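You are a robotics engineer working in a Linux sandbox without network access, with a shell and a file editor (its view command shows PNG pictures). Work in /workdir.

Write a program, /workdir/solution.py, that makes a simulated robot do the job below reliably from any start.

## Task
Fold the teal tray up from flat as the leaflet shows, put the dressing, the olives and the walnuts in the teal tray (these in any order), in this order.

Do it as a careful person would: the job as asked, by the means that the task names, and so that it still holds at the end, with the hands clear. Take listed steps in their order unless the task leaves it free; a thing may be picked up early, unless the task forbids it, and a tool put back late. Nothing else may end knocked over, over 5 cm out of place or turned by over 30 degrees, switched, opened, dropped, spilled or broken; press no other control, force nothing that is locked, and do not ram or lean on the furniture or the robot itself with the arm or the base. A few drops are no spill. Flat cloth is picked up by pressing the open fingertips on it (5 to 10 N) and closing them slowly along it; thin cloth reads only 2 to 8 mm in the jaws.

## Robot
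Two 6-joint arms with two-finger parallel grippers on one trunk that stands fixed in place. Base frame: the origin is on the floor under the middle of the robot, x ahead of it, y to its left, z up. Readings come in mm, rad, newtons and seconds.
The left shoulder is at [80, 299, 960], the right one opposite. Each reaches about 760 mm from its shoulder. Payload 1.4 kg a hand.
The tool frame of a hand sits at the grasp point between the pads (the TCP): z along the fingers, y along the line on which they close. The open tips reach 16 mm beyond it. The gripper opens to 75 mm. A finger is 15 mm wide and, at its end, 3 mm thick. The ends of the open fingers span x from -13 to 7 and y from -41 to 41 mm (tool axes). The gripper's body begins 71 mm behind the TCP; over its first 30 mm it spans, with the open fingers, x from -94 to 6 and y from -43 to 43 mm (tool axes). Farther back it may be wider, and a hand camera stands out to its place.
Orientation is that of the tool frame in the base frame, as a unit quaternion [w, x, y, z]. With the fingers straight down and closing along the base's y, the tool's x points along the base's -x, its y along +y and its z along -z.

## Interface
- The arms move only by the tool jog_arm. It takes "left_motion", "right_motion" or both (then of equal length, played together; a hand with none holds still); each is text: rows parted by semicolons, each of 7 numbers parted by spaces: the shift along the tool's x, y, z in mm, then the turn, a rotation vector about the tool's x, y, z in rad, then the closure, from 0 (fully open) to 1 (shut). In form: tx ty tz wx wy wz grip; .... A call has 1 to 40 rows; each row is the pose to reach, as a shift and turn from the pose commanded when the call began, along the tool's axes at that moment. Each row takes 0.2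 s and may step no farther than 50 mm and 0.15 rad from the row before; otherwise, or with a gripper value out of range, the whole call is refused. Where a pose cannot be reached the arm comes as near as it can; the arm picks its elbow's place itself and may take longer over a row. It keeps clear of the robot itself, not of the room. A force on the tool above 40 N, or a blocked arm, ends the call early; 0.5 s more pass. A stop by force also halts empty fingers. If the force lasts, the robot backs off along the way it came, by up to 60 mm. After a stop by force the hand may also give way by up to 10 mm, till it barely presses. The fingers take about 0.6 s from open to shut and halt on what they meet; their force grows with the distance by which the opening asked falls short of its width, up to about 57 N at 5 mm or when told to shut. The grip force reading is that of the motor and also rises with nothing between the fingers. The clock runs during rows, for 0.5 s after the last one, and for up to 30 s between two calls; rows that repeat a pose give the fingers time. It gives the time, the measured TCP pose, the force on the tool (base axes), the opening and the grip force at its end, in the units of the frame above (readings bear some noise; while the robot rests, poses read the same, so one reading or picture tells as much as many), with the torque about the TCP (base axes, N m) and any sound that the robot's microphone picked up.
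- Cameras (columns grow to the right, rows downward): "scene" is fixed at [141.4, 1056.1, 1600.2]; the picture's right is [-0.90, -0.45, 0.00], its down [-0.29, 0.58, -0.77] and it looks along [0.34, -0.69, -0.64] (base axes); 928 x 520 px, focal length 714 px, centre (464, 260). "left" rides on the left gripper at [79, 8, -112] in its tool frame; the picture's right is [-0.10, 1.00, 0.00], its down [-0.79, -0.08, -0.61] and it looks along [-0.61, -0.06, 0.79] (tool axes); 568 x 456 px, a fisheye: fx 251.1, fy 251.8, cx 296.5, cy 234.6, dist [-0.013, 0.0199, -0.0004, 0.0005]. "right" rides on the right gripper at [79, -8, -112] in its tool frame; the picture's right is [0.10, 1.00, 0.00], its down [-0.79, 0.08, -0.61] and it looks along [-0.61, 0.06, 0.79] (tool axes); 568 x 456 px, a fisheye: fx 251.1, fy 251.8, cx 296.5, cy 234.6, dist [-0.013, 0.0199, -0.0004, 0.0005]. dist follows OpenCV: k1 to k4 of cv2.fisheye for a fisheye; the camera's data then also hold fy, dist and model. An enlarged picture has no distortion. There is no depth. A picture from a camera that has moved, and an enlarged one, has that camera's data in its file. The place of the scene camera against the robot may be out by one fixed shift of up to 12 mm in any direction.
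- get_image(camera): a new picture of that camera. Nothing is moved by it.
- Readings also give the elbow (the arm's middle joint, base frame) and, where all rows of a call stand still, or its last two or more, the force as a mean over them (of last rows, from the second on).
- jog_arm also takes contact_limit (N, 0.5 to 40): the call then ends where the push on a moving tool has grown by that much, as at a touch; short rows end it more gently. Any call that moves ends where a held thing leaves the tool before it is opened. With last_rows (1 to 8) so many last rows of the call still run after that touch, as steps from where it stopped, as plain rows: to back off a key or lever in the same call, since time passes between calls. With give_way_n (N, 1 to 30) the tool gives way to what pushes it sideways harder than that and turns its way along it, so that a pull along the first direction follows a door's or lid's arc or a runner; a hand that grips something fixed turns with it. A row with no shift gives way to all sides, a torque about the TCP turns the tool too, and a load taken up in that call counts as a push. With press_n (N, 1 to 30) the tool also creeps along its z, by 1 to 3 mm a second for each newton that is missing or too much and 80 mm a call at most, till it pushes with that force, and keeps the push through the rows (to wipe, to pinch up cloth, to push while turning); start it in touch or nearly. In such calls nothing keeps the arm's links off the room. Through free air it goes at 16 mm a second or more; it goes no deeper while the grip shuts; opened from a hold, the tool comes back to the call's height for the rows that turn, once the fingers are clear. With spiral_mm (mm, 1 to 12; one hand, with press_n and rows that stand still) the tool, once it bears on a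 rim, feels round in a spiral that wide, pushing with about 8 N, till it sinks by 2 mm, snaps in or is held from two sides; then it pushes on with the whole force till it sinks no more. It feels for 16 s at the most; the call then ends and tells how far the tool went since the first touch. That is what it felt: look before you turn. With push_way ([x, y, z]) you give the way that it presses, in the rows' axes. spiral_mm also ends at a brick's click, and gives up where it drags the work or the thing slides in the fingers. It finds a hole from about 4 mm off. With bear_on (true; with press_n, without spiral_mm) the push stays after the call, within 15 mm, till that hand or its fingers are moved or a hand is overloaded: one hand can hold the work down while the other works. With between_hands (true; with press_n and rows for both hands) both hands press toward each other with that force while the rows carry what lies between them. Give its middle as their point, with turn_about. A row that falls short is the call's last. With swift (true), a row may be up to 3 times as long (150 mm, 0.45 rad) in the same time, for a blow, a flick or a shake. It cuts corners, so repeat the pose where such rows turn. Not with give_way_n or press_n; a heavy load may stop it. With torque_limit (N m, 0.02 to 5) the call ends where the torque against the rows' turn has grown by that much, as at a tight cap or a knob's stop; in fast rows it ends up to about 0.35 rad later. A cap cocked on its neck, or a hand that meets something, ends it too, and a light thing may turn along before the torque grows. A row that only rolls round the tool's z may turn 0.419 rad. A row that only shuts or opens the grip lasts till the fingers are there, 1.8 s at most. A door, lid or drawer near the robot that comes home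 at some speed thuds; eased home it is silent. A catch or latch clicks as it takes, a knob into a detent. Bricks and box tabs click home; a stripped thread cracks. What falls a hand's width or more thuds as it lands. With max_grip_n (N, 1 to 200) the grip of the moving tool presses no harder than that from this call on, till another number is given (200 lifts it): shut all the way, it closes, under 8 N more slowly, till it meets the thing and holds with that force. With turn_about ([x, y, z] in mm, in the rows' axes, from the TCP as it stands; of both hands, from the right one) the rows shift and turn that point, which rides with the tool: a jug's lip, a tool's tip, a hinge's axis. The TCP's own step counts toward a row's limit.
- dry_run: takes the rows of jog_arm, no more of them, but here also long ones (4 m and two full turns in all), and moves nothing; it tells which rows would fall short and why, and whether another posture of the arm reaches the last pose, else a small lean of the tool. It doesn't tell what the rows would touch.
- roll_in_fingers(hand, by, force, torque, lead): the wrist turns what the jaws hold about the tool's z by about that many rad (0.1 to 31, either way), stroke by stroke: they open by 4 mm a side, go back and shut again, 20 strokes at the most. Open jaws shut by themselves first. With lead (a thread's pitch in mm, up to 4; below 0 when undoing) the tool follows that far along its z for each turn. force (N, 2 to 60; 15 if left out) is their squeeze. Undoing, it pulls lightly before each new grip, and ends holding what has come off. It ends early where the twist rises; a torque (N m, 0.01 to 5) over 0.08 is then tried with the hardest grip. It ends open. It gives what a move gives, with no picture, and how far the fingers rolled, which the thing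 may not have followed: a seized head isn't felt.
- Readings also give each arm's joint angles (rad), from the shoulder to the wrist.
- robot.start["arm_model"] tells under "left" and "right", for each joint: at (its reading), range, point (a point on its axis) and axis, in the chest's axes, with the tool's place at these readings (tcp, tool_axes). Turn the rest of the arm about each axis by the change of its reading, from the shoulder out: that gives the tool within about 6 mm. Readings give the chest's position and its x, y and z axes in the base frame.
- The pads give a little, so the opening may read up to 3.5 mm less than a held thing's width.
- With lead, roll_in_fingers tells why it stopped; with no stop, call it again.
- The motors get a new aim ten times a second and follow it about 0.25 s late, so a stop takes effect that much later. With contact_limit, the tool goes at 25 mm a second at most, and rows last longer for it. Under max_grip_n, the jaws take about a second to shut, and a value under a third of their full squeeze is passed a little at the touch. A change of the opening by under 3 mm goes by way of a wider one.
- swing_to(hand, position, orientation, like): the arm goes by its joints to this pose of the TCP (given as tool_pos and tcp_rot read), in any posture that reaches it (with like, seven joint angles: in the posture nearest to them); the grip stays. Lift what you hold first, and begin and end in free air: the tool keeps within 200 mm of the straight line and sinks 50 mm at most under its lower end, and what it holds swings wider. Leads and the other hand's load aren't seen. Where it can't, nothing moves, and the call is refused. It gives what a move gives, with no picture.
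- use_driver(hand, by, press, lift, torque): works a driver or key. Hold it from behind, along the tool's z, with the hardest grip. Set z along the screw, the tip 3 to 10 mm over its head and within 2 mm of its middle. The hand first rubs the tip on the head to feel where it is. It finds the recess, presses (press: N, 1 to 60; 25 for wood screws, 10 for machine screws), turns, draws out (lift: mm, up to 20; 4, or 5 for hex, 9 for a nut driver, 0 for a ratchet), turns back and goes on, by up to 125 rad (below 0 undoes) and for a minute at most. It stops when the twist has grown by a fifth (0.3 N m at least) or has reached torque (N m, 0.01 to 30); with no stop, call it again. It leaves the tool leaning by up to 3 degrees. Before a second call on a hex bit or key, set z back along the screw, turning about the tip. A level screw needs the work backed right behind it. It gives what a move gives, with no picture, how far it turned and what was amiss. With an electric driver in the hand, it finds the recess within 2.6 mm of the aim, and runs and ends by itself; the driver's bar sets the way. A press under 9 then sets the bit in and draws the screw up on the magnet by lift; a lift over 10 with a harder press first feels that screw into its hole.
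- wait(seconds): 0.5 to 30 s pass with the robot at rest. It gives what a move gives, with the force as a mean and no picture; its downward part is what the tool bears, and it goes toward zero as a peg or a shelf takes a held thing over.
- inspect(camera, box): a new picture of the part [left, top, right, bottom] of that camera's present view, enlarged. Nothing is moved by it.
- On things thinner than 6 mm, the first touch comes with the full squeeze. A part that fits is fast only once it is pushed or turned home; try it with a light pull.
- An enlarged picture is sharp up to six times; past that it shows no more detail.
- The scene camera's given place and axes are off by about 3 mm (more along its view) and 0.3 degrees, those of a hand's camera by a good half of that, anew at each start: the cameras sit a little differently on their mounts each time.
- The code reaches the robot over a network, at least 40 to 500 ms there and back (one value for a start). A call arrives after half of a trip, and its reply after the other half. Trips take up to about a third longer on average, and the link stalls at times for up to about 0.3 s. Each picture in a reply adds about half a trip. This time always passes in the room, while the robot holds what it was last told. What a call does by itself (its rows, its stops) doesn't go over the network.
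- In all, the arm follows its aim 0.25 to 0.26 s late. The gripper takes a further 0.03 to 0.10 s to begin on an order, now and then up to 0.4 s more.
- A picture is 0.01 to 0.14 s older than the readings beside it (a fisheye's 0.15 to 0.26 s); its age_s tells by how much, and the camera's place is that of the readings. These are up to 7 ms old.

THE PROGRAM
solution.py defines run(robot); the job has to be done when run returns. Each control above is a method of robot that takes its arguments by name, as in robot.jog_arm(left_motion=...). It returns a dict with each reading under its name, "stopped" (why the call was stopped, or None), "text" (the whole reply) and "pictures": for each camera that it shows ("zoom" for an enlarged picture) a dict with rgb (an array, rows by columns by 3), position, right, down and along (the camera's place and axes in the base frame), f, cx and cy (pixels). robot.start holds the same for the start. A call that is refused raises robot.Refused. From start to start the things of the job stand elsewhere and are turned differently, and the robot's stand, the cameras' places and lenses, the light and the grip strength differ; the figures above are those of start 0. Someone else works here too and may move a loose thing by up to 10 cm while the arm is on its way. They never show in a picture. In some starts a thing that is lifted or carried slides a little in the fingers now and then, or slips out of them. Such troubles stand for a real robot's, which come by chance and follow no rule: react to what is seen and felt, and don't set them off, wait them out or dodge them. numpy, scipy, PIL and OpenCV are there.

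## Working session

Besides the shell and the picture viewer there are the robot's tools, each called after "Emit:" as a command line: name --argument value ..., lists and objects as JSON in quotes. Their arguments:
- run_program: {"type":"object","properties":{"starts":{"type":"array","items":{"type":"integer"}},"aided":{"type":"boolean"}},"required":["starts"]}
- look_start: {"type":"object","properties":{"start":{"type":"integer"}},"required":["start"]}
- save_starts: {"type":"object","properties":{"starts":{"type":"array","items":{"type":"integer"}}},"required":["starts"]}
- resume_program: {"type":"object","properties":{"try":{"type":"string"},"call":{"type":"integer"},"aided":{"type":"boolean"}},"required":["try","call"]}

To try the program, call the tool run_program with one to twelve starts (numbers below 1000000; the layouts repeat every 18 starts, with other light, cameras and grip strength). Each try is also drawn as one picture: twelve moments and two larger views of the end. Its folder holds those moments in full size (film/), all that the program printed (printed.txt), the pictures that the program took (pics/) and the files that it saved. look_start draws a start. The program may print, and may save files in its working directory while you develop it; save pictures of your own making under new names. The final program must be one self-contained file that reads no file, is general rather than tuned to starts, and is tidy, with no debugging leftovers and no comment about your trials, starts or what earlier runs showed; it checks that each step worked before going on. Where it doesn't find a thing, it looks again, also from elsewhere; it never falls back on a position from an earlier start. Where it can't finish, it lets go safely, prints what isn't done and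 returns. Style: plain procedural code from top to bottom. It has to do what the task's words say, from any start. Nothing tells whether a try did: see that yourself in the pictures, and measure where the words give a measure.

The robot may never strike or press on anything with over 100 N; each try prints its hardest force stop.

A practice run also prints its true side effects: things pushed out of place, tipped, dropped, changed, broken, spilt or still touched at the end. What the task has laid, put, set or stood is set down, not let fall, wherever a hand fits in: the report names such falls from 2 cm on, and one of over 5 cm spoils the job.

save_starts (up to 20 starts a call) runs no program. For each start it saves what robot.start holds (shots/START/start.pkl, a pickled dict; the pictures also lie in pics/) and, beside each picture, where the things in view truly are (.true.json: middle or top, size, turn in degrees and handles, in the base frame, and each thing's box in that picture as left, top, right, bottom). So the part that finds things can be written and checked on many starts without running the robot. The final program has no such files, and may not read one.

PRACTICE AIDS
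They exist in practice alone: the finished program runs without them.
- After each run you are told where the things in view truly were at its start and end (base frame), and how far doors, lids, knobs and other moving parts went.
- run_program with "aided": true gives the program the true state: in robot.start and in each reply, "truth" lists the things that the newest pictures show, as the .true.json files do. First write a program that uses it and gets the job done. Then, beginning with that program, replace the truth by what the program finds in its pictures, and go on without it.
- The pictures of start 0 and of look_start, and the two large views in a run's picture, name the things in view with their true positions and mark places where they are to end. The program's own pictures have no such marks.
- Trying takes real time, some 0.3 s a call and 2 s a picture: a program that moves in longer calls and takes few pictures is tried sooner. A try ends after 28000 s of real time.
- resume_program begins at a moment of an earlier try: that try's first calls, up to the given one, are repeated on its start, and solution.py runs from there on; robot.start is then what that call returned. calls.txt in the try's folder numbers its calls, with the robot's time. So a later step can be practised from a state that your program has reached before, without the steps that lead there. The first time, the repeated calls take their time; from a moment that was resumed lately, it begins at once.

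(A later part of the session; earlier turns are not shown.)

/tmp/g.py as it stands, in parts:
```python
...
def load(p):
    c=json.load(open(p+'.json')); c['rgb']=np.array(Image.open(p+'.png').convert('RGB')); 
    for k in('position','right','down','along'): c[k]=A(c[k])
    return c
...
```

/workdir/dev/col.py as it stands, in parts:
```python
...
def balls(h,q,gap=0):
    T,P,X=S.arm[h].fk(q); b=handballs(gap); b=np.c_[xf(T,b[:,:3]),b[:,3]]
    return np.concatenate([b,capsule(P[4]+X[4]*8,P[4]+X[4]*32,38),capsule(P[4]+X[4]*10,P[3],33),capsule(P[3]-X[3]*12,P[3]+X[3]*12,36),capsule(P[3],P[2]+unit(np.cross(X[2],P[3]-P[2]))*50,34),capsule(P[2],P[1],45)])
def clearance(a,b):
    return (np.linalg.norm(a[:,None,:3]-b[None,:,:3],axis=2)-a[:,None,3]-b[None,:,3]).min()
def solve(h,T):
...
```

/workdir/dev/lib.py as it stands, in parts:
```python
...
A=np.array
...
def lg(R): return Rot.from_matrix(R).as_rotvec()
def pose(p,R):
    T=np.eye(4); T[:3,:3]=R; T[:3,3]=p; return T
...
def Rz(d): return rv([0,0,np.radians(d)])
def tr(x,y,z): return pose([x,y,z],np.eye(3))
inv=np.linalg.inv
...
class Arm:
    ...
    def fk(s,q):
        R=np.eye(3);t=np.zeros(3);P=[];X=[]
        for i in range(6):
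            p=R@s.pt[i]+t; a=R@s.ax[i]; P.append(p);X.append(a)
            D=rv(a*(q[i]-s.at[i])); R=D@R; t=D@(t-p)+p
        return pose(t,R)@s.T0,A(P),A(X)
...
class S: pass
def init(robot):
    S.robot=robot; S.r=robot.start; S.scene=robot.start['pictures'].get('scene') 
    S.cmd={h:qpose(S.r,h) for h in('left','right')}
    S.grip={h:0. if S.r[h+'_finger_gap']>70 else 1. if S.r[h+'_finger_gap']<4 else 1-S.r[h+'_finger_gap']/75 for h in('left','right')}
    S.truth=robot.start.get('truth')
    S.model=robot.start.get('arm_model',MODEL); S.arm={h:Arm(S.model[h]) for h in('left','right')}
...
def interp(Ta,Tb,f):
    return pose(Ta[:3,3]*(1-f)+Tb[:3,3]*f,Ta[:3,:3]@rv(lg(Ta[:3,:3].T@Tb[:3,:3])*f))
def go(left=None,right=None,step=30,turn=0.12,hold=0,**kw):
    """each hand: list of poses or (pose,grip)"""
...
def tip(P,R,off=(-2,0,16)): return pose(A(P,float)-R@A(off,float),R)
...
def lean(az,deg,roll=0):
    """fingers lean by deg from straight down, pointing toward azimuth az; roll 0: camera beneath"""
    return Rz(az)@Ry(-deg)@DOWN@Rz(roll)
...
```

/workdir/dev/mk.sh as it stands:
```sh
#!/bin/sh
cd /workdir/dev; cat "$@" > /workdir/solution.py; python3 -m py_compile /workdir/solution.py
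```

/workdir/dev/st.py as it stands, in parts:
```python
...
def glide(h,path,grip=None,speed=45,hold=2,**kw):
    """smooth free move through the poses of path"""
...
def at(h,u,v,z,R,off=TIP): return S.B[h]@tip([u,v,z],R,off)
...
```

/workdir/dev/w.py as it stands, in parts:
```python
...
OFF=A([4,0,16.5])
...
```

Emit:
run_program --starts '[2,17,10]' --aided true

```text
start 2: the program ran to its end; ended at 73 s after 72 calls; force stops 0; side effects: none; picture: runs/031_start2/film.png
truly, at the start (base frame, mm): teal tray middle [413.0, 118.0, 741.0], turned -82.0 degrees; dressing middle [659.0, -130.0, 796.0], turned -46.0 degrees; teal tray inside top [417.0, 118.0, 742.0], turned -82.0 degrees; olives middle [667.0, -209.0, 790.0], turned -38.0 degrees; walnuts middle [675.0, -289.0, 783.0], turned -30.0 degrees; teal tray front wall middle [347.0, 109.0, 741.0], turned to -0.0 degrees (shut 90.0, open 0.0); teal tray left front ear middle [332.0, 230.0, 741.0], turned to 0.0 degrees (shut 90.0, open 0.0); teal tray right front ear middle [365.0, -12.0, 741.0], turned to 0.0 degrees (shut 90.0, open 0.0); teal tray left outer wall middle [396.0, 244.0, 741.0], turned to 0.0 degrees (shut 90.0, open 0.0); teal tray right outer wall middle [431.0, -8.0, 741.0], turned to 0.0 degrees (shut 90.0, open 0.0); teal tray left wall top middle [393.0, 267.0, 741.0], turned to -0.0 degrees (shut 90.0, open 0.0); teal tray right wall top middle [434.0, -31.0, 741.0], turned to -0.0 degrees (shut 90.0, open 0.0); teal tray back wall middle [480.0, 127.0, 741.0], turned to -0.0 degrees (shut 90.0, open 0.0); teal tray left inner wall middle [390.0, 289.0, 741.0], turned to -0.0 degrees (shut 90.0, open 0.0); teal tray right inner wall middle [437.0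, -53.0, 741.0], turned to -0.0 degrees (shut 90.0, open 0.0); teal tray left back ear middle [461.0, 248.0, 741.0], turned to 0.0 degrees (shut 90.0, open 0.0)
truly, at the end (base frame, mm): teal tray middle [417.0, 118.0, 741.0], turned -83.0 degrees; dressing middle [659.0, -130.0, 796.0], turned -46.0 degrees; teal tray inside top [421.0, 119.0, 742.0], turned -83.0 degrees; olives middle [667.0, -209.0, 790.0], turned -38.0 degrees; walnuts middle [675.0, -289.0, 783.0], turned -30.0 degrees; teal tray front wall middle [351.0, 109.0, 741.0], turned to 1.0 degrees (shut 90.0, open 0.0); teal tray back wall middle [484.0, 127.0, 741.0], turned to -0.0 degrees (shut 90.0, open 0.0); teal tray left front ear middle [337.0, 231.0, 741.0], turned to 0.0 degrees (shut 90.0, open 0.0); teal tray left back ear middle [466.0, 248.0, 741.0], turned to 0.3 degrees (shut 90.0, open 0.0); teal tray right front ear middle [368.0, -12.0, 741.0], turned to 0.0 degrees (shut 90.0, open 0.0); teal tray right back ear middle [498.0, 5.0, 741.0], turned to 0.4 degrees (shut 90.0, open 0.0); teal tray left outer wall middle [401.0, 244.0, 741.0], turned to 0.1 degrees (shut 90.0, open 0.0); teal tray right outer wall middle [433.0, -8.0, 741.0], turned to 0.2 degrees (shut 90.0, open 0.0); teal tray left wall top middle [398.0, 267.0, 741.0], turned to -0.0 degrees (shut 90.0, open 0.0); teal tray right wall top middle [436.0, -31.0, 741.0], turned to -0.0 degrees (shut 90.0, open 0.0); teal tray left inner wall middle [395.0, 290.0, 741.0], turned to -0.0 degrees (shut 90.0, open 0.0)
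truly, parts that move: teal tray front wall turns from 90 (shut) to 0 (open) degrees: -0 at the start, -0.1 to 2.5 on the way, 1 at the end; teal tray left front ear turns from 90 (shut) to 0 (open) degrees: 0 at the start, 0 to 0 on the way, 0 at the end; teal tray right front ear turns from 90 (shut) to 0 (open) degrees: 0 at the start, 0 to 0 on the way, 0 at the end; teal tray left outer wall turns from 90 (shut) to 0 (open) degrees: 0 at the start, 0 to 0.2 on the way, 0.1 at the end; teal tray right outer wall turns from 90 (shut) to 0 (open) degrees: 0 at the start, 0 to 0.2 on the way, 0.2 at the end; teal tray left wall top turns from 90 (shut) to 0 (open) degrees: -0 at the start, -0 to -0 on the way, -0 at the end; teal tray right wall top turns from 90 (shut) to 0 (open) degrees: -0 at the start, -0 to -0 on the way, -0 at the end; teal tray back wall turns from 90 (shut) to 0 (open) degrees: -0 at the start, -0 to 8.5 on the way, -0 at the end
push r tip [-3.9 85.3 -0.4] cmd [ 3.1 60.5  4.1] F [-0.7  7.8  2.6] gap 0.0 [413, 118, 741] -82 t0| W -0 -0 | +e 0 0 o0 t-0 i-0 | -e 0 0 o0 t-0 i?
   ! ['right hand out of reach, approached as far as the arm can: row 4 (row 4: the arm would meet the other arm; short by 9.0 mm and 0.0 rad)']
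top r tip [ 5.9 56.6 31.2] cmd [ 5.4 54.5 41.2] F [-0.   0.3 -1.1] gap 0.0 [413, 118, 741] -82 t1| W -0 1 | +e 0 0 o0 t-0 i-0 | -e 0 0 o0 t-0 i?
   ! ['right hand out of reach, approached as far as the arm can: row 1 (row 1: the arm would meet the other arm; short by 29.0 mm and 0.035 rad)']
rest [414, 118, 741] -82 t0| W -0 0 |
push r tip [-2.2 86.2 -0.7] cmd [ 3.1 60.5  4.1] F [-2.5  9.6  1. ] gap 0.0 [414, 118, 741] -82 t0| W -0 -0 | +e 0 0 o0 t-0 i-0 | -e 0 0 o0 t-0 i?
   ! ['right hand out of reach, approached as far as the arm can: row 3 (row 3: the arm would meet the other arm; short by 10.0 mm and 0.0 rad)']
top r tip [ 6.  61.4 14.1] cmd [ 5.7 57.2 25.3] F [ 1.8 -1.7 -1.2] gap 0.0 [414, 118, 741] -82 t1| W -0 1 | +e 0 0 o0 t-0 i-0 | -e 0 0 o0 t-0 i?
   ! ['right hand out of reach, approached as far as the arm can: row 1 (row 1: the arm would meet the other arm; short by 40.0 mm and 0.035 rad)']
rest [414, 118, 741] -82 t0| W -0 0 |
push r tip [-1.3 84.1 -0.5] cmd [ 3.1 60.5  4.1] F [-2.5  6.8  0.6] gap 0.0 [414, 118, 741] -82 t0| W -0 0 | +e 0 0 o0 t-0 i-0 | -e 0 0 o0 t-0 i?
   ! ['right hand out of reach, approached as far as the arm can: row 3 (row 3: the arm would meet the other arm; short by 3.0 mm and 0.0 rad)']
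top r tip [ 5.3 60.3 21.3] cmd [ 5.7 57.2 25.3] F [ 3.1 -3.6 -2.2] gap 0.0 [414, 118, 742] -82 t1| W -0 1 | +e 0 0 o0 t-0 i-0 | -e 0 0 o0 t-0 i?
   ! ['right hand out of reach, approached as far as the arm can: row 1 (row 1: the arm would meet the other arm; short by 38.0 mm and 0.035 rad)']
rest [415, 118, 741] -82 t0| W -0 0 |
push r tip [-2.4 85.1 -1.3] cmd [ 3.1 60.5  4.1] F [-0.9  5.6  3.7] gap 0.0 [414, 118, 741] -82 t0| W -0 0 | +e 0 0 o0 t-0 i-0 | -e 0 0 o0 t-0 i?
   ! ['right hand out of reach, approached as far as the arm can: row 4 (row 4: the arm would meet the other arm; short by 11.0 mm and 0.0 rad)']
top r tip [-1.5 82.  21. ] cmd [ 5.4 54.2 41.1] F [-0.4  6.  -1.3] gap 0.0 [415, 118, 748] -82 t9| W 2 8 | +e 0 0 o0 t-0 i-0 | -e 0 0 o0 t-0 i?
   ! ['right hand out of reach, approached as far as the arm can: row 1 (row 1: the arm would meet the other arm; short by 30.0 mm and 0.035 rad)']
rest [417, 118, 741] -83 t0| W 1 -0 |

start 17: the program ran to its end; ended at 72 s after 64 calls; force stops 0; side effects: none; picture: runs/031_start17/film.png
truly, at the start (base frame, mm): teal tray middle [442.0, 24.0, 741.0], turned -36.0 degrees; dressing middle [527.0, -262.0, 796.0], turned 8.0 degrees; teal tray inside top [444.0, 27.0, 742.0], turned -36.0 degrees; olives middle [597.0, -301.0, 790.0], turned 16.0 degrees; walnuts middle [666.0, -341.0, 783.0], turned 24.0 degrees; teal tray left wall top middle [320.0, 112.0, 741.0], turned to -0.0 degrees (shut 90.0, open 0.0); teal tray left outer wall middle [339.0, 98.0, 741.0], turned to 0.0 degrees (shut 90.0, open 0.0); teal tray left inner wall middle [302.0, 125.0, 741.0], turned to -0.0 degrees (shut 90.0, open 0.0); teal tray left front ear middle [304.0, 42.0, 741.0], turned to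 0.0 degrees (shut 90.0, open 0.0); teal tray left back ear middle [381.0, 148.0, 741.0], turned to 0.0 degrees (shut 90.0, open 0.0); teal tray front wall middle [403.0, -31.0, 741.0], turned to -0.0 degrees (shut 90.0, open 0.0); teal tray back wall middle [481.0, 78.0, 741.0], turned to -0.0 degrees (shut 90.0, open 0.0); teal tray right outer wall middle [545.0, -50.0, 741.0], turned to 0.0 degrees (shut 90.0, open 0.0); teal tray right front ear middle [503.0, -101.0, 741.0], turned to 0.0 degrees (shut 90.0, open 0.0); teal tray right back ear middle [580.0, 5.0, 741.0], turned to 0.0 degrees (shut 90.0, open 0.0); teal tray right wall top middle [564.0, -64.0, 741.0], turned to -0.0 degrees (shut 90.0, open 0.0)
truly, at the end (base frame, mm): teal tray middle [472.0, 54.0, 741.0], turned -42.0 degrees; dressing middle [527.0, -262.0, 796.0], turned 8.0 degrees; teal tray inside top [474.0, 57.0, 742.0], turned -42.0 degrees; olives middle [597.0, -301.0, 790.0], turned 16.0 degrees; walnuts middle [666.0, -341.0, 783.0], turned 24.0 degrees; teal tray front wall middle [427.0, 5.0, 741.0], turned to 1.3 degrees (shut 90.0, open 0.0); teal tray back wall middle [517.0, 104.0, 741.0], turned to 1.3 degrees (shut 90.0, open 0.0); teal tray right front ear middle [519.0, -76.0, 741.0], turned to 0.0 degrees (shut 90.0, open 0.0); teal tray left back ear middle [425.0, 185.0, 742.0], turned to 0.6 degrees (shut 90.0, open 0.0); teal tray left front ear middle [337.0, 88.0, 741.0], turned to 0.0 degrees (shut 90.0, open 0.0); teal tray right back ear middle [606.0, 21.0, 742.0], turned to 1.0 degrees (shut 90.0, open 0.0); teal tray right outer wall middle [566.0, -31.0, 741.0], turned to 0.2 degrees (shut 90.0, open 0.0); teal tray left outer wall middle [378.0, 139.0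, 741.0], turned to 0.1 degrees (shut 90.0, open 0.0); teal tray right wall top middle [583.0, -46.0, 741.0], turned to 0.5 degrees (shut 90.0, open 0.0); teal tray left wall top middle [360.0, 155.0, 741.0], turned to -0.1 degrees (shut 90.0, open 0.0); teal tray right inner wall middle [600.0, -62.0, 742.0], turned to 0.4 degrees (shut 90.0, open 0.0)
truly, parts that move: teal tray left wall top turns from 90 (shut) to 0 (open) degrees: -0 at the start, -0.1 to -0 on the way, -0.1 at the end; teal tray left outer wall turns from 90 (shut) to 0 (open) degrees: 0 at the start, 0 to 1 on the way, 0.1 at the end; teal tray left inner wall turns from 90 (shut) to 0 (open) degrees: -0 at the start, -0 to -0 on the way, -0 at the end; teal tray left front ear turns from 90 (shut) to 0 (open) degrees: 0 at the start, 0 to 0 on the way, 0 at the end; teal tray left back ear turns from 90 (shut) to 0 (open) degrees: 0 at the start, 0 to 0.6 on the way, 0.6 at the end; teal tray front wall turns from 90 (shut) to 0 (open) degrees: -0 at the start, -0.1 to 4.4 on the way, 1.3 at the end; teal tray back wall turns from 90 (shut) to 0 (open) degrees: -0 at the start, -0 to 13.1 on the way, 1.3 at the end; teal tray right outer wall turns from 90 (shut) to 0 (open) degrees: 0 at the start, 0 to 1.1 on the way, 0.2 at the end
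push r tip [ 2.1 87.6  1.8] cmd [-1.2 53.2  5.3] F [0.8 7.7 1.1] gap 0.0 [442, 24, 741] -36 t0| W -0 0 | +e 0 0 o0 t-0 i-0 | -e 0 0 o0 t-0 i?
top r tip [ -1.5   8.5 116.3] cmd [ -1.2   9.1 113.2] F [-0.4  1.2 -0.6] gap 0.0 [442, 24, 741] -36 t0| W 1 0 | +e 0 0 o0 t-0 i-0 | -e 0 0 o0 t-0 i?
   ! ['the right forearm leant on something, up to 6 N']
rest [442, 24, 741] -36 t0| W 1 0 | +
push r tip [ 0.9 87.8  0.8] cmd [-1.2 53.2  5.2] F [1.2 8.7 3.7] gap 0.0 [442, 24, 741] -36 t0| W 1 -0 | +e 0 0 o0 t-0 i-0 | -e 0 0 o0 t-0 i-0
   ! ['right hand out of reach, approached as far as the arm can: row 5 (row 5: the arm would meet the other arm; short by 21.0 mm and 0.0 rad)']
top r tip [ 0.9 80.3 34.5] cmd [-2.1 43.3 60.9] F [ 1.7  4.5 -0.6] gap 0.0 [443, 25, 751] -36 t13| W 4 13 | +e 0 0 o0 t-0 i-0 | -e 0 0 o0 t-0 i-0
   ! ['right hand out of reach, approached as far as the arm can: row 1 (row 1: the arm would meet the other arm; short by 36.0 mm and 0.087 rad)']
rest [452, 36, 741] -37 t0| W 1 1 | +
push r tip [ 1.1 86.5  1. ] cmd [-0.7 53.3  5.1] F [0.8 9.2 1.4] gap 0.0 [452, 36, 742] -37 t1| W 1 1 | +e 0 0 o1 t-0 i-0 | -e 0 1 o1 t0 i0
   ! ['right hand out of reach, approached as far as the arm can: row 3 (row 3: the arm would meet the other arm; short by 14.0 mm and 0.0 rad)']
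top r tip [ 0.4 86.   5.1] cmd [-1.8 50.4 25.4] F [ 0.2  0.6 -2. ] gap 0.0 [452, 36, 743] -37 t2| W 1 2 | +e 0 0 o1 t-0 i-0 | -e 0 1 o1 t0 i0
   ! ['right hand out of reach, approached as far as the arm can: row 1 (row 1: the arm would meet the other arm; short by 37.0 mm and 0.052 rad)']
rest [458, 41, 741] -39 t0| W 1 0 | +
push r tip [ 1.1 87.1  1. ] cmd [-0.3 53.   5.1] F [-0.8  3.2  2.7] gap 0.0 [458, 41, 741] -39 t0| W 1 0 | +e 0 1 o1 t-0 i-0 | -e 0 1 o1 t0 i0
   ! ['right hand out of reach, approached as far as the arm can: row 3 (row 3: the arm would meet the other arm; short by 10.0 mm and 0.0 rad)']
top r tip [ 1.3 86.2  7.8] cmd [-1.4 50.2 25.4] F [-0.4  5.4 -0.5] gap 0.0 [458, 41, 743] -39 t3| W 1 3 | +e 0 1 o1 t-0 i-0 | -e 0 1 o1 t0 i0
   ! ['right hand out of reach, approached as far as the arm can: row 1 (row 1: the arm would meet the other arm; short by 36.0 mm and 0.052 rad)']
rest [472, 54, 741] -42 t0| W 1 1 | +

start 10: the program ran to its end; ended at 74 s after 64 calls; force stops 0; side effects: none; picture: runs/031_start10/film.png
truly, at the start (base frame, mm): teal tray middle [375.0, 18.0, 741.0], turned 94.0 degrees; dressing middle [318.0, -372.0, 796.0], turned 51.0 degrees; teal tray inside top [371.0, 18.0, 742.0], turned 94.0 degrees; olives middle [396.0, -354.0, 790.0], turned 59.0 degrees; walnuts middle [474.0, -336.0, 783.0], turned 67.0 degrees; teal tray back wall middle [308.0, 14.0, 741.0], turned to -0.0 degrees (shut 90.0, open 0.0); teal tray left back ear middle [318.0, -108.0, 741.0], turned to 0.0 degrees (shut 90.0, open 0.0); teal tray right back ear middle [302.0, 136.0, 741.0], turned to 0.0 degrees (shut 90.0, open 0.0); teal tray left outer wall middle [383.0, -108.0, 741.0], turned to 0.0 degrees (shut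 90.0, open 0.0); teal tray front wall middle [442.0, 23.0, 741.0], turned to -0.0 degrees (shut 90.0, open 0.0); teal tray right outer wall middle [367.0, 145.0, 741.0], turned to 0.0 degrees (shut 90.0, open 0.0); teal tray left wall top middle [385.0, -132.0, 741.0], turned to -0.0 degrees (shut 90.0, open 0.0); teal tray right wall top middle [365.0, 168.0, 741.0], turned to -0.0 degrees (shut 90.0, open 0.0); teal tray left inner wall middle [386.0, -154.0, 741.0], turned to -0.0 degrees (shut 90.0, open 0.0); teal tray left front ear middle [448.0, -100.0, 741.0], turned to 0.0 degrees (shut 90.0, open 0.0); teal tray right inner wall middle [364.0, 191.0, 741.0], turned to -0.0 degrees (shut 90.0, open 0.0)
truly, at the end (base frame, mm): teal tray middle [403.0, 26.0, 741.0], turned 95.0 degrees; dressing middle [318.0, -372.0, 796.0], turned 51.0 degrees; teal tray inside top [399.0, 26.0, 742.0], turned 95.0 degrees; olives middle [396.0, -354.0, 790.0], turned 59.0 degrees; walnuts middle [474.0, -336.0, 783.0], turned 67.0 degrees; teal tray back wall middle [336.0, 20.0, 741.0], turned to 1.1 degrees (shut 90.0, open 0.0); teal tray front wall middle [470.0, 32.0, 742.0], turned to 1.4 degrees (shut 90.0, open 0.0); teal tray right back ear middle [328.0, 143.0, 741.0], turned to -0.0 degrees (shut 90.0, open 0.0); teal tray left front ear middle [478.0, -91.0, 742.0], turned to 1.0 degrees (shut 90.0, open 0.0); teal tray left back ear middle [348.0, -102.0, 741.0], turned to -0.0 degrees (shut 90.0, open 0.0); teal tray right front ear middle [458.0, 154.0, 742.0], turned to 0.9 degrees (shut 90.0, open 0.0); teal tray right outer wall middle [392.0, 153.0, 741.0], turned to 0.0 degrees (shut 90.0, open 0.0); teal tray left outer wall middle [413.0, -101.0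, 741.0], turned to 0.0 degrees (shut 90.0, open 0.0); tray leaflet middle [572.0, 166.0, 873.0], turned -82.0 degrees; teal tray right wall top middle [390.0, 176.0, 741.0], turned to 0.0 degrees (shut 90.0, open 0.0); teal tray left wall top middle [415.0, -124.0, 741.0], turned to -0.0 degrees (shut 90.0, open 0.0)
truly, parts that move: teal tray back wall turns from 90 (shut) to 0 (open) degrees: -0 at the start, -0 to 4 on the way, 1.1 at the end; teal tray left back ear turns from 90 (shut) to 0 (open) degrees: 0 at the start, 0 to 0 on the way, -0 at the end; teal tray right back ear turns from 90 (shut) to 0 (open) degrees: 0 at the start, 0 to 0 on the way, -0 at the end; teal tray left outer wall turns from 90 (shut) to 0 (open) degrees: 0 at the start, 0 to 0.3 on the way, 0 at the end; teal tray front wall turns from 90 (shut) to 0 (open) degrees: -0 at the start, -0 to 13 on the way, 1.4 at the end; teal tray right outer wall turns from 90 (shut) to 0 (open) degrees: 0 at the start, 0 to 0.3 on the way, 0 at the end; teal tray left wall top turns from 90 (shut) to 0 (open) degrees: -0 at the start, -0 to -0 on the way, -0 at the end; teal tray right wall top turns from 90 (shut) to 0 (open) degrees: -0 at the start, -0 to -0 on the way, 0 at the end
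push r tip [-3.7 84.1  1.6] cmd [ 4.5 61.6  4.3] F [-0.3  7.8  4.7] gap 0.0 [375, 19, 741] 94 t0| W 0 -0 | +e -0 0 o0 t-0 i-0 | -e -0 ? o0 t? i-0
   ! ['right hand out of reach, approached as far as the arm can: row 5 (row 5: the arm would meet the other arm; short by 20.0 mm and 0.0 rad)']
top r tip [-2.  77.4 35.4] cmd [ 6.4 49.8 60.2] F [ 0.3  5.2 -0.9] gap 0.0 [377, 19, 751] 94 t13| W 4 13 | +e -0 0 o0 t-0 i-0 | -e -0 ? o0 t? i-0
   ! ['right hand out of reach, approached as far as the arm can: row 1 (row 1: the arm would meet the other arm; short by 38.0 mm and 0.07 rad)']
rest [376, 18, 741] 94 t0| W 1 -0 | +
push r tip [-2.6 84.6  2. ] cmd [ 4.4 61.5  4.3] F [-1.2  6.6  0.4] gap 0.0 [376, 19, 741] 94 t0| W 0 0 | +e -0 0 o0 t-0 i-0 | -e -0 ? o0 t? i-0
   ! ['right hand out of reach, approached as far as the arm can: row 4 (row 4: the arm would meet the other arm; short by 7.0 mm and 0.0 rad)']
top r tip [-1.3 80.1 27.2] cmd [ 6.8 55.  40.5] F [-0.1  5.7 -1.1] gap 0.0 [377, 19, 749] 94 t10| W 3 10 | +e -0 0 o0 t-0 i-0 | -e -0 ? o0 t? i-0
   ! ['right hand out of reach, approached as far as the arm can: row 1 (row 1: the arm would meet the other arm; short by 30.0 mm and 0.035 rad)']
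rest [377, 18, 741] 94 t0| W 1 -0 | +
push r tip [-2.  84.2  0.2] cmd [ 4.5 61.4  4.3] F [-1.5  4.8  2.7] gap 0.0 [377, 19, 741] 94 t0| W 1 0 | +e -0 0 o0 t-0 i-0 | -e -0 ? o0 t? i-0
   ! ['right hand out of reach, approached as far as the arm can: row 4 (row 4: the arm would meet the other arm; short by 8.0 mm and 0.0 rad)']
top r tip [-0.5 79.3 26.8] cmd [ 6.8 54.9 40.5] F [-0.5  5.2 -0.4] gap 0.0 [378, 19, 749] 94 t11| W 3 11 | +e -0 0 o0 t-0 i-0 | -e -0 ? o0 t? i-0
   ! ['right hand out of reach, approached as far as the arm can: row 1 (row 1: the arm would meet the other arm; short by 30.0 mm and 0.035 rad)']
rest [388, 20, 741] 92 t0| W 1 1 | +e
push r tip [-3.1 84.7  0.5] cmd [ 4.3 61.6  4.2] F [-1.1  6.5  5.9] gap 0.0 [389, 20, 741] 92 t0| W 1 0 | +e -0 1 o0 t0 i0 | -e -0 ? o0 t? i-0
   ! ['right hand out of reach, approached as far as the arm can: row 4 (row 4: the arm would meet the other arm; short by 12.0 mm and 0.0 rad)']
top r tip [-1.9 81.5 21.8] cmd [ 6.6 55.  40.5] F [-0.   6.3 -0.3] gap 0.0 [389, 20, 748] 92 t9| W 2 9 | +e -0 1 o0 t0 i0 | -e -0 ? o0 t? i-0
   ! ['right hand out of reach, approached as far as the arm can: row 1 (row 1: the arm would meet the other arm; short by 30.0 mm and 0.035 rad)']
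rest [403, 26, 741] 95 t0| W 1 1 | +e
```

View /workdir/runs/031_start10/film.png

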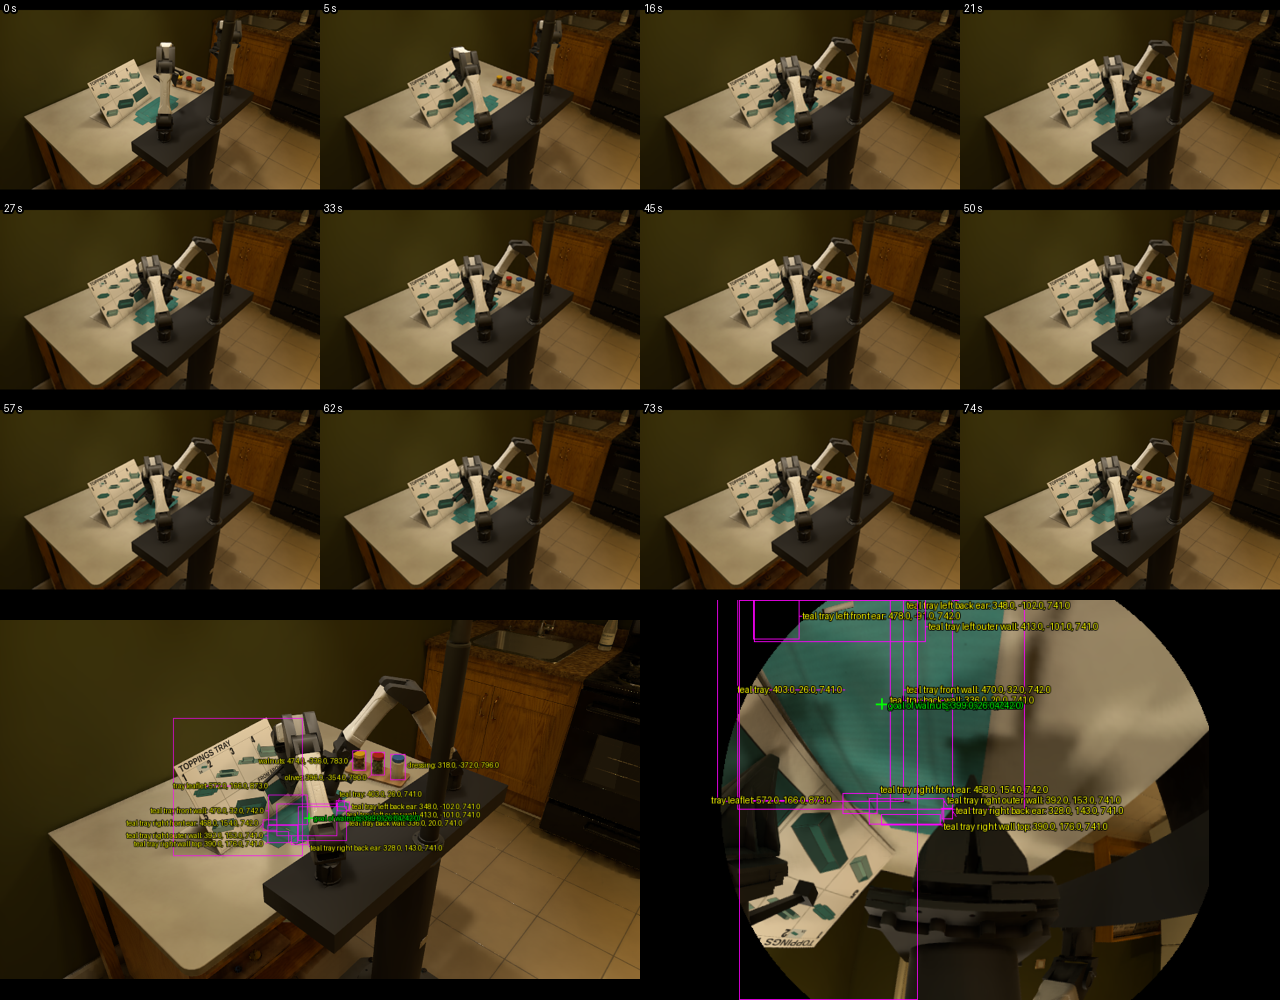

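```bash
cd /workdir/dev; cat col.py
```

```text
from scipy.spatial import cKDTree
def capsule(p,q,r,d=12):
    p=A(p,float);q=A(q,float);n=max(2,int(np.linalg.norm(q-p)/d)+1)
    return np.c_[np.linspace(p,q,n),np.full(n,r)]
def handballs(gap=0):
    b=[]
    for s in(1,-1):
        for z,x0,t in[(15,-9,2.4),(8,-14,3.5),(0,-22,5),(-15,-36,8),(-30,-50,13),(-45,-70,20),(-60,-92,26)]:
            b.append(capsule([5.5-t/2,s*(gap/2+t/2),z],[x0+t/2,s*(gap/2+t/2),z],t/2,max(3,t/2)))
    for y in np.linspace(-35,35,6): b.append(capsule([-84,y,-81],[-5,y,-81],12.5))
    b+=[capsule([-44,0,-110],[-44,0,-170],31),capsule([-10,0,-115],[80,0,-128],8,8),[[88,0,-121,23]]]
    return np.concatenate(b)
def balls(h,q,gap=0):
    T,P,X=S.arm[h].fk(q); b=handballs(gap); b=np.c_[xf(T,b[:,:3]),b[:,3]]
    return np.concatenate([b,capsule(P[4]+X[4]*8,P[4]+X[4]*32,38),capsule(P[4]+X[4]*10,P[3],33),capsule(P[3]-X[3]*12,P[3]+X[3]*12,36),capsule(P[3],P[2]+unit(np.cross(X[2],P[3]-P[2]))*50,34),capsule(P[2],P[1],45)])
def clearance(a,b):
    return (np.linalg.norm(a[:,None,:3]-b[None,:,:3],axis=2)-a[:,None,3]-b[None,:,3]).min()
def solve(h,T):
    arm=S.arm[h]; p=xf(T,[-44,0,-166]); a=-np.arctan2(p[1]-arm.pt[0][1],p[0]-60)
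    best=None
    for r in(0,1.5,-1.5):
        q,e=arm.ik(T,[a,0.6,1.5,0.8,1.57,r])
        if best is None or e<best[1]: best=q,e
        if e<0.1: break
    q,e=best
    return q,e,np.minimum(q-arm.rng[:,0],arm.rng[:,1]-q).min()

def brief(h,r):
    q,e,m=r; return 'X' if e>0.5 else 'el%.2f j5 %.2f j6 %.2f j7 %.2f'%(q[2],q[3],q[4],q[5])
def check(TL,TR,gl=0,gr=0):
    a=solve('left',TL); b=solve('right',TR); bl=balls('left',a[0],gl); br=balls('right',b[0],gr)
    return 'L[%s] R[%s] clear %.0f'%(brief('left',a),brief('right',b),clearance(bl,br))
```

```bash
cd /workdir/dev; cat > e20.py <<'EOF'
def rowtext(h,Ts):
    I=inv(S.cmd[h]); L=[]
    for T in Ts:
        D=I@T; L.append(' '.join('%.2f'%v for v in D[:3,3])+' '+' '.join('%.5f'%v for v in lg(D[:3,:3]))+' 1')
    return '; '.join(L)
def run(robot):
    init(robot)
    B=pose([380,50,800],Rz(90)); S.B={'left':B,'right':B}
    R={'left':lean(180,22),'right':lean(0,22)}
    glide('left',at('left',0,-64,0,R['left'],OFF),grip=1)
    glide('right',[at('right',-100,120,30,R['right'],OFF),at('right',0,120,0,R['right'],OFF)],grip=1)
    P=lambda h,u,v,z:at(h,u,v,z,R[h],OFF)
    r=robot.dry_run(right_motion=rowtext('right',[P('right',0,v,0) for v in(100,80,70,60,50,40,20,0)])); print({k:v for k,v in r.items() if k!='pictures'})
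    r=robot.dry_run(right_motion=rowtext('right',[P('right',0,0,0)])); print(r['text'])
    r=robot.dry_run(right_motion=rowtext('right',[P('right',0,0,0)]),left_motion=rowtext('left',[P('left',0,-64,0)])); print(r['text'])
    r=robot.dry_run(right_motion=rowtext('right',[P('right',0,0,0)]),left_motion=rowtext('left',[P('left',0,-124,0)])); print(r['text'])
    r=robot.dry_run(right_motion=rowtext('right',[P('right',0,120,0),P('right',0,0,0)]),left_motion=rowtext('left',[P('left',0,-124,0)]*2)); print(r['text'])
EOF
./mk.sh lib.py vis.py st.py w.py e20.py
```

```text
(no output)
```

Emit:
run_program --starts '[10]' --aided true

```text
start 10: the program ran to its end; ended at 13 s after 9 calls; force stops 0; side effects: none; picture: runs/032_start10/film.png
truly, at the start (base frame, mm): teal tray middle [375.0, 18.0, 741.0], turned 94.0 degrees; dressing middle [318.0, -372.0, 796.0], turned 51.0 degrees; teal tray inside top [371.0, 18.0, 742.0], turned 94.0 degrees; olives middle [396.0, -354.0, 790.0], turned 59.0 degrees; walnuts middle [474.0, -336.0, 783.0], turned 67.0 degrees; teal tray back wall middle [308.0, 14.0, 741.0], turned to -0.0 degrees (shut 90.0, open 0.0); teal tray left back ear middle [318.0, -108.0, 741.0], turned to 0.0 degrees (shut 90.0, open 0.0); teal tray right back ear middle [302.0, 136.0, 741.0], turned to 0.0 degrees (shut 90.0, open 0.0); teal tray left outer wall middle [383.0, -108.0, 741.0], turned to 0.0 degrees (shut 90.0, open 0.0); teal tray front wall middle [442.0, 23.0, 741.0], turned to -0.0 degrees (shut 90.0, open 0.0); teal tray right outer wall middle [367.0, 145.0, 741.0], turned to 0.0 degrees (shut 90.0, open 0.0); teal tray left wall top middle [385.0, -132.0, 741.0], turned to -0.0 degrees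 (shut 90.0, open 0.0); teal tray right wall top middle [365.0, 168.0, 741.0], turned to -0.0 degrees (shut 90.0, open 0.0); teal tray left inner wall middle [386.0, -154.0, 741.0], turned to -0.0 degrees (shut 90.0, open 0.0); teal tray left front ear middle [448.0, -100.0, 741.0], turned to 0.0 degrees (shut 90.0, open 0.0); teal tray right inner wall middle [364.0, 191.0, 741.0], turned to -0.0 degrees (shut 90.0, open 0.0)
truly, at the end (base frame, mm): teal tray middle [375.0, 18.0, 741.0], turned 94.0 degrees; dressing middle [318.0, -372.0, 796.0], turned 51.0 degrees; teal tray inside top [371.0, 18.0, 742.0], turned 94.0 degrees; olives middle [396.0, -354.0, 790.0], turned 59.0 degrees; walnuts middle [474.0, -336.0, 783.0], turned 67.0 degrees; teal tray back wall middle [308.0, 14.0, 741.0], turned to -0.0 degrees (shut 90.0, open 0.0); teal tray front wall middle [442.0, 23.0, 741.0], turned to -0.0 degrees (shut 90.0, open 0.0); teal tray right front ear middle [432.0, 145.0, 741.0], turned to 0.0 degrees (shut 90.0, open 0.0); teal tray right back ear middle [302.0, 136.0, 741.0], turned to 0.0 degrees (shut 90.0, open 0.0); teal tray right outer wall middle [367.0, 145.0, 741.0], turned to 0.0 degrees (shut 90.0, open 0.0); teal tray right wall top middle [365.0, 168.0, 741.0], turned to -0.0 degrees (shut 90.0, open 0.0); tray leaflet middle [568.0, 165.0, 873.0], turned -82.0 degrees; teal tray left back ear middle [318.0, -108.0, 741.0], turned to 0.0 degrees (shut 90.0, open 0.0); teal tray left front ear middle [448.0, -100.0, 741.0], turned to 0.0 degrees (shut 90.0, open 0.0); teal tray right inner wall middle [364.0, 191.0, 741.0], turned to -0.0 degrees (shut 90.0, open 0.0); teal tray left outer wall middle [383.0, -108.0, 741.0], turned to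 0.0 degrees (shut 90.0, open 0.0)
truly, parts that move: teal tray back wall turns from 90 (shut) to 0 (open) degrees: -0 at the start, -0 to -0 on the way, -0 at the end; teal tray left back ear turns from 90 (shut) to 0 (open) degrees: 0 at the start, 0 to 0 on the way, 0 at the end; teal tray right back ear turns from 90 (shut) to 0 (open) degrees: 0 at the start, 0 to 0 on the way, 0 at the end; teal tray left outer wall turns from 90 (shut) to 0 (open) degrees: 0 at the start, 0 to 0 on the way, 0 at the end; teal tray front wall turns from 90 (shut) to 0 (open) degrees: -0 at the start, -0 to -0 on the way, -0 at the end; teal tray right outer wall turns from 90 (shut) to 0 (open) degrees: 0 at the start, 0 to 0 on the way, 0 at the end; teal tray left wall top turns from 90 (shut) to 0 (open) degrees: -0 at the start, -0 to -0 on the way, -0 at the end; teal tray right wall top turns from 90 (shut) to 0 (open) degrees: -0 at the start, -0 to -0 on the way, -0 at the end
[302.0, 136.0, 741.0], 'handles': [[304.0, 152.0, 741.0]], 'moves': 'turns', 'axis': [1.0, 0.07, 0.0], 'pivot': [301.0, 117.0, 741.0], 'now': 0.0, 'shut_open': [90.0, 0.0]}, {'name': 'teal tray right outer wall', 'centre': [367.0, 145.0, 741.0], 'moves': 'turns', 'axis': [1.0, 0.07, 0.0], 'pivot': [368.0, 124.0, 741.0], 'now': 0.0, 'shut_open': [90.0, 0.0]}, {'name': 'teal tray right wall top', 'centre': [365.0, 168.0, 741.0], 'moves': 'turns', 'axis': [1.0, 0.07, 0.0], 'pivot': [365.0, 166.0, 741.0], 'now': -0.0, 'shut_open': [90.0, 0.0]}, {'name': 'tray leaflet', 'centre': [568.0, 165.0, 873.0], 'size': [420.0, 193.0, 265.0], 'yaw': -82.0, 'tilt': 0, 'foot_top_z': [740.0, 1005.0]}, {'name': 'teal tray left back ear', 'centre': [318.0, -108.0, 741.0], 'handles': [[322.0, -123.0, 741.0]], 'moves':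 'turns', 'axis': [-1.0, -0.07, 0.0], 'pivot': [314.0, -89.0, 741.0], 'now': 0.0, 'shut_open': [90.0, 0.0]}, {'name': 'teal tray left front ear', 'centre': [448.0, -100.0, 741.0], 'handles': [[445.0, -115.0, 741.0]], 'moves': 'turns', 'axis': [-1.0, -0.07, 0.0], 'pivot': [449.0, -80.0, 741.0], 'now': 0.0, 'shut_open': [90.0, 0.0]}, {'name': 'teal tray right inner wall', 'centre': [364.0, 191.0, 741.0], 'handles': [[363.0, 204.0, 741.0]], 'moves': 'turns', 'axis': [1.0, 0.07, 0.0], 'pivot': [365.0, 171.0, 741.0], 'now': -0.0, 'shut_open': [90.0, 0.0]}, {'name': 'teal tray left outer wall', 'centre': [383.0, -108.0, 741.0], 'moves': 'turns', 'axis': [-1.0, -0.07, 0.0], 'pivot': [382.0, -87.0, 741.0], 'now': 0.0, 'shut_open': [90.0, 0.0]}]}
right hand would fall short: row 1 (row 1: the arm would meet the other arm; short by 64.0 mm and 0.0 rad; no clear posture reaches the last pose from here; it does with the tool turned by [0.0, -0.489, -0.192] rad about the base axes)
right hand would fall short: row 1 (row 1: the arm would meet the other arm; short by 64.0 mm and 0.0 rad; no clear posture reaches the last pose from here; it does with the tool turned by [0.0, -0.489, -0.192] rad about the base axes)
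right hand would fall short: row 1 (row 1: the arm would meet the other arm; short by 10.0 mm and 0.0 rad; no clear posture reaches the last pose from here; it does with the tool turned by [0.0, -0.489, -0.192] rad about the base axes)
right hand would fall short: row 2 (row 2: the arm would meet the other arm; short by 10.0 mm and 0.0 rad; no clear posture reaches the last pose from here; it does with the tool turned by [0.0, -0.489, -0.192] rad about the base axes)
```

```bash
cd /workdir/dev; cat > e20.py <<'EOF'
def rowtext(h,Ts):
    I=inv(S.cmd[h]); L=[]
    for T in Ts:
        D=I@T; L.append(' '.join('%.2f'%v for v in D[:3,3])+' '+' '.join('%.5f'%v for v in lg(D[:3,:3]))+' 1')
    return '; '.join(L)
def run(robot):
    init(robot); rng=np.random.default_rng(1); out=[]
    go(left=tip([330,300,900],lean(-30,10)),right=tip([330,-300,900],lean(30,10)),hold=2)
    def rand(h,p):
        sg=1 if h=='left' else -1
        for k in range(30):
            az=-sg*rng.uniform(-10,130); R=lean(az,rng.uniform(0,45),rng.choice([0,0,rng.uniform(-110,110)]))
            T=tip(p,R); q,e,m=solve(h,T)
            if e<0.1 and m>0.1: return T
    while len(out)<500:
        p=A([rng.uniform(300,460),rng.uniform(-20,180),rng.uniform(740,830)])
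        TL=rand('left',p); TR=rand('right',p+rng.normal(0,1,3)*[60,40,30])
        if TL is None or TR is None: continue
        a=np.radians(rng.uniform(-150,-60)); d=A([np.cos(a),np.sin(a),0])*230; T0=tr(*d)@TR; T1=tr(*(-d*0.3))@TR
        if T0[0,3]<230: continue
        try: t=robot.dry_run(left_motion=rowtext('left',[S.cmd['left'],TL,TL]),right_motion=rowtext('right',[T0,T0,T1]))['text']
        except robot.Refused as e: t='refused '+str(e)
        out.append((TL,T0,T1,t))
    pickle.dump((out,S.model),open('probe.pkl','wb'))
EOF
./mk.sh lib.py vis.py col.py e20.py
```

```text
(no output)
```

Emit:
run_program --starts '[0]' --aided true

```text
start 0: the program ran to its end; ended at 68 s after 501 calls; force stops 0; side effects: none; picture: runs/033_start0/film.png
truly, at the start (base frame, mm): teal tray middle [541.0, 275.0, 741.0], turned -98.0 degrees; dressing middle [450.0, -109.0, 796.0], turned 48.0 degrees; teal tray inside top [545.0, 275.0, 742.0], turned -98.0 degrees; olives middle [528.0, -95.0, 790.0], turned 56.0 degrees; walnuts middle [607.0, -81.0, 783.0], turned 64.0 degrees; teal tray front wall middle [475.0, 285.0, 741.0], turned to -0.0 degrees (shut 90.0, open 0.0); teal tray right front ear middle [460.0, 163.0, 741.0], turned to 0.0 degrees (shut 90.0, open 0.0); teal tray left front ear middle [494.0, 406.0, 741.0], turned to 0.0 degrees (shut 90.0, open 0.0); teal tray right outer wall middle [524.0, 150.0, 741.0], turned to 0.0 degrees (shut 90.0, open 0.0); teal tray right wall top middle [521.0, 127.0, 741.0], turned to -0.0 degrees (shut 90.0, open 0.0); teal tray right inner wall middle [518.0, 104.0, 741.0], turned to -0.0 degrees (shut 90.0, open 0.0); teal tray left outer wall middle [559.0, 401.0, 741.0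], turned to 0.0 degrees (shut 90.0, open 0.0); teal tray left wall top middle [562.0, 424.0, 741.0], turned to -0.0 degrees (shut 90.0, open 0.0); teal tray back wall middle [608.0, 266.0, 741.0], turned to -0.0 degrees (shut 90.0, open 0.0); teal tray left inner wall middle [565.0, 447.0, 741.0], turned to -0.0 degrees (shut 90.0, open 0.0); teal tray right back ear middle [589.0, 145.0, 741.0], turned to 0.0 degrees (shut 90.0, open 0.0)
truly, at the end (base frame, mm): teal tray middle [541.0, 275.0, 741.0], turned -98.0 degrees; dressing middle [450.0, -109.0, 796.0], turned 48.0 degrees; teal tray inside top [545.0, 275.0, 742.0], turned -98.0 degrees; olives middle [528.0, -95.0, 790.0], turned 56.0 degrees; walnuts middle [607.0, -81.0, 783.0], turned 64.0 degrees; teal tray front wall middle [475.0, 285.0, 741.0], turned to -0.0 degrees (shut 90.0, open 0.0); teal tray right front ear middle [460.0, 163.0, 741.0], turned to 0.0 degrees (shut 90.0, open 0.0); teal tray left front ear middle [494.0, 406.0, 741.0], turned to 0.0 degrees (shut 90.0, open 0.0); teal tray right outer wall middle [524.0, 150.0, 741.0], turned to 0.0 degrees (shut 90.0, open 0.0); teal tray left outer wall middle [559.0, 401.0, 741.0], turned to 0.0 degrees (shut 90.0, open 0.0); teal tray right wall top middle [521.0, 127.0, 741.0], turned to -0.0 degrees (shut 90.0, open 0.0); teal tray left wall top middle [562.0, 424.0, 741.0], turned to -0.0 degrees (shut 90.0, open 0.0); teal tray right inner wall middle [518.0, 104.0, 741.0], turned to -0.0 degrees (shut 90.0, open 0.0); teal tray left inner wall middle [565.0, 447.0, 741.0], turned to -0.0 degrees (shut 90.0, open 0.0); teal tray back wall middle [608.0, 266.0, 741.0], turned to -0.0 degrees (shut 90.0, open 0.0); prep board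 middle [528.0, -95.0, 746.0], turned 100.0 degrees
truly, parts that move: teal tray front wall turns from 90 (shut) to 0 (open) degrees: -0 at the start, -0 to -0 on the way, -0 at the end; teal tray right front ear turns from 90 (shut) to 0 (open) degrees: 0 at the start, 0 to 0 on the way, 0 at the end; teal tray left front ear turns from 90 (shut) to 0 (open) degrees: 0 at the start, 0 to 0 on the way, 0 at the end; teal tray right outer wall turns from 90 (shut) to 0 (open) degrees: 0 at the start, 0 to 0 on the way, 0 at the end; teal tray right wall top turns from 90 (shut) to 0 (open) degrees: -0 at the start, -0 to -0 on the way, -0 at the end; teal tray right inner wall turns from 90 (shut) to 0 (open) degrees: -0 at the start, -0 to -0 on the way, -0 at the end; teal tray left outer wall turns from 90 (shut) to 0 (open) degrees: 0 at the start, 0 to 0 on the way, 0 at the end; teal tray left wall top turns from 90 (shut) to 0 (open) degrees: -0 at the start, -0 to -0 on the way, -0 at the end
```

```bash
cd /workdir/dev; cat > fitc.py <<'EOF'
exec(open('lib.py').read()+open('vis.py').read()+open('col.py').read())
import collections
out,model=pickle.load(open('../runs/033_start0/probe.pkl','rb'))
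S.arm={h:Arm(model[h]) for h in('left','right')}
print(collections.Counter(re.sub(r'[-\d.]+','#',t.split('; no clear')[0].split('; another')[0])[:150] for *_,t in out).most_common(6))
D=[]
for TL,T0,T1,t in out:
    m=re.match(r'right hand would fall short: row 3 \(row 3: the arm would meet the other arm; short by ([\d.]+) mm',t)
    if m and 'left hand' not in t:
        T=interp(T1,T0,float(m.group(1))/299); a=solve('left',TL); b=solve('right',T)
        if a[1]<0.2 and b[1]<0.2: D.append((a[0],b[0],clearance(balls('left',a[0]),balls('right',b[0]))))
print(len(D),np.percentile([d[2] for d in D],[0,5,25,50,75,95,100]))
pickle.dump(D,open('probeD.pkl','wb'))
EOF
python3 fitc.py
```

```text
[('right hand would fall short: row # (row #: the arm would meet the other arm; short by # mm and # rad', 399), ("right hand would fall short: row #, #, # (row #: the arm would meet the robot's body; short by # mm and # rad", 30), ('every row is in reach', 21), ('right hand would fall short: row # (row #: the arm is stretched; short by # mm and # rad', 13), ('right hand would fall short: row #, #, # (row #: joint # at its end (# is at the shoulder); short by # mm and # rad', 12), ("right hand would fall short: row # (row #: the arm can't take that pose from this posture; short by # mm and # rad", 12)]
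399 [-47.6 -23.1 -18.7  -8.7   2.9  20.5  36.9]
```

```bash
cd /workdir/dev; cat > fitc2.py <<'EOF'
exec(open('lib.py').read()+open('vis.py').read()+open('col.py').read())
from scipy.optimize import least_squares
out,model=pickle.load(open('../runs/033_start0/probe.pkl','rb'))
S.arm={h:Arm(model[h]) for h in('left','right')}
D=pickle.load(open('probeD.pkl','rb'))
F={h:[S.arm[h].fk(d[i]) for d in D] for i,h in enumerate(('left','right'))}
T={h:A([f[0] for f in F[h]]) for h in F}; P={h:A([f[1] for f in F[h]]) for h in F}; X={h:A([f[2] for f in F[h]]) for h in F}
def segdist(p,q,r,s):
    d1=q-p;d2=s-r;w=p-r; a=(d1*d1).sum(-1)+1e-9;e=(d2*d2).sum(-1)+1e-9;f=(d2*w).sum(-1);c=(d1*w).sum(-1);b=(d1*d2).sum(-1)
    u=np.clip((b*f-c*e)/(a*e-b*b+1e-6),0,1); t=np.clip((b*u+f)/e,0,1); u=np.clip((b*t-c)/a,0,1)
    return np.linalg.norm(w+u[...,None]*d1-t[...,None]*d2,axis=-1)
x0=[[-2,0,8,-40,0,-60,12],[-80,30,-82,-10,30,-82,20],[-80,-30,-82,-10,-30,-82,20],[-44,0,-110,-44,0,-170,35],[10,0,-115,85,8,-121,25],[-60,0,-50,-10,0,-50,25]]
x0=np.r_[np.ravel(x0),35,35,35,20]
def caps(h,x):
    c=x[:-4].reshape(-1,7); m=A([1,1 if h=='left' else -1,1])
    a=np.einsum('nij,kj->nki',T[h][:,:3,:3],c[:,:3]*m)+T[h][:,None,:3,3]; b=np.einsum('nij,kj->nki',T[h][:,:3,:3],c[:,3:6]*m)+T[h][:,None,:3,3]
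    p,ax=P[h],X[h]
    a=np.concatenate([a,np.stack([p[:,4]+ax[:,4]*x[-1],p[:,3],p[:,4]],1)],1); b=np.concatenate([b,np.stack([p[:,3],p[:,2],p[:,4]+ax[:,4]*x[-1]],1)],1)
    return a,b,np.r_[c[:,6],x[-4:-1]]
def dist(x):
    a,b,r=caps('left',x); c,d,s=caps('right',x)
    return segdist(a[:,:,None],b[:,:,None],c[:,None],d[:,None])-r[:,None]-s[None]
def res(x): return np.r_[dist(x).reshape(len(D),-1).min(1),(x-x0)*0.03]
best=None; rng=np.random.default_rng(0)
for k in range(4):
    s=least_squares(res,(x0 if best is None else best.x)+rng.normal(0,6*(k>0),len(x0)),loss='soft_l1',f_scale=2,max_nfev=60)
    if best is None or s.cost<best.cost: best=s
x=best.x; print(x[:-4].reshape(-1,7),x[-4:]); print(np.percentile(res(x)[:len(D)],[0,5,25,50,75,95,100]))
import collections; d=dist(x); print(collections.Counter(tuple(sorted(np.unravel_index(e.argmin(),e.shape))) for e in d).most_common(12))
np.save('caps.npy',x)
EOF
python3 fitc2.py | sed 's/np.int64//g'
```

```text
[[  -6.4   11.6   48.8  -87.5  -41.   -68.4    2.5]
 [-206.3  -30.1  -76.6 -149.4  147.9 -189.9  -41.9]
 [  -7.6 -154.4 -228.2 -348.9  -76.3  -86.6  -43.2]
 [ -68.9  -15.1 -253.7  -43.2    1.1 -160.7   46. ]
 [  -4.1  -22.3 -112.1   94.1  -58.1 -191.6  -41.2]
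 [-178.7    5.8   29.1  103.6   28.4  -53.9    1.2]] [46.1 45.9 37.1  0.7]
[-11.   -4.2  -1.7  -0.1   1.9   6.5  15. ]
[(((6), (6)), 98), (((2), (3)), 46), (((3), (6)), 40), (((0), (5)), 39), (((1), (6)), 30), (((1), (3)), 29), (((2), (6)), 23), (((5), (5)), 18), (((0), (6)), 16), (((2), (7)), 15), (((0), (0)), 13), (((0), (3)), 9)]
```

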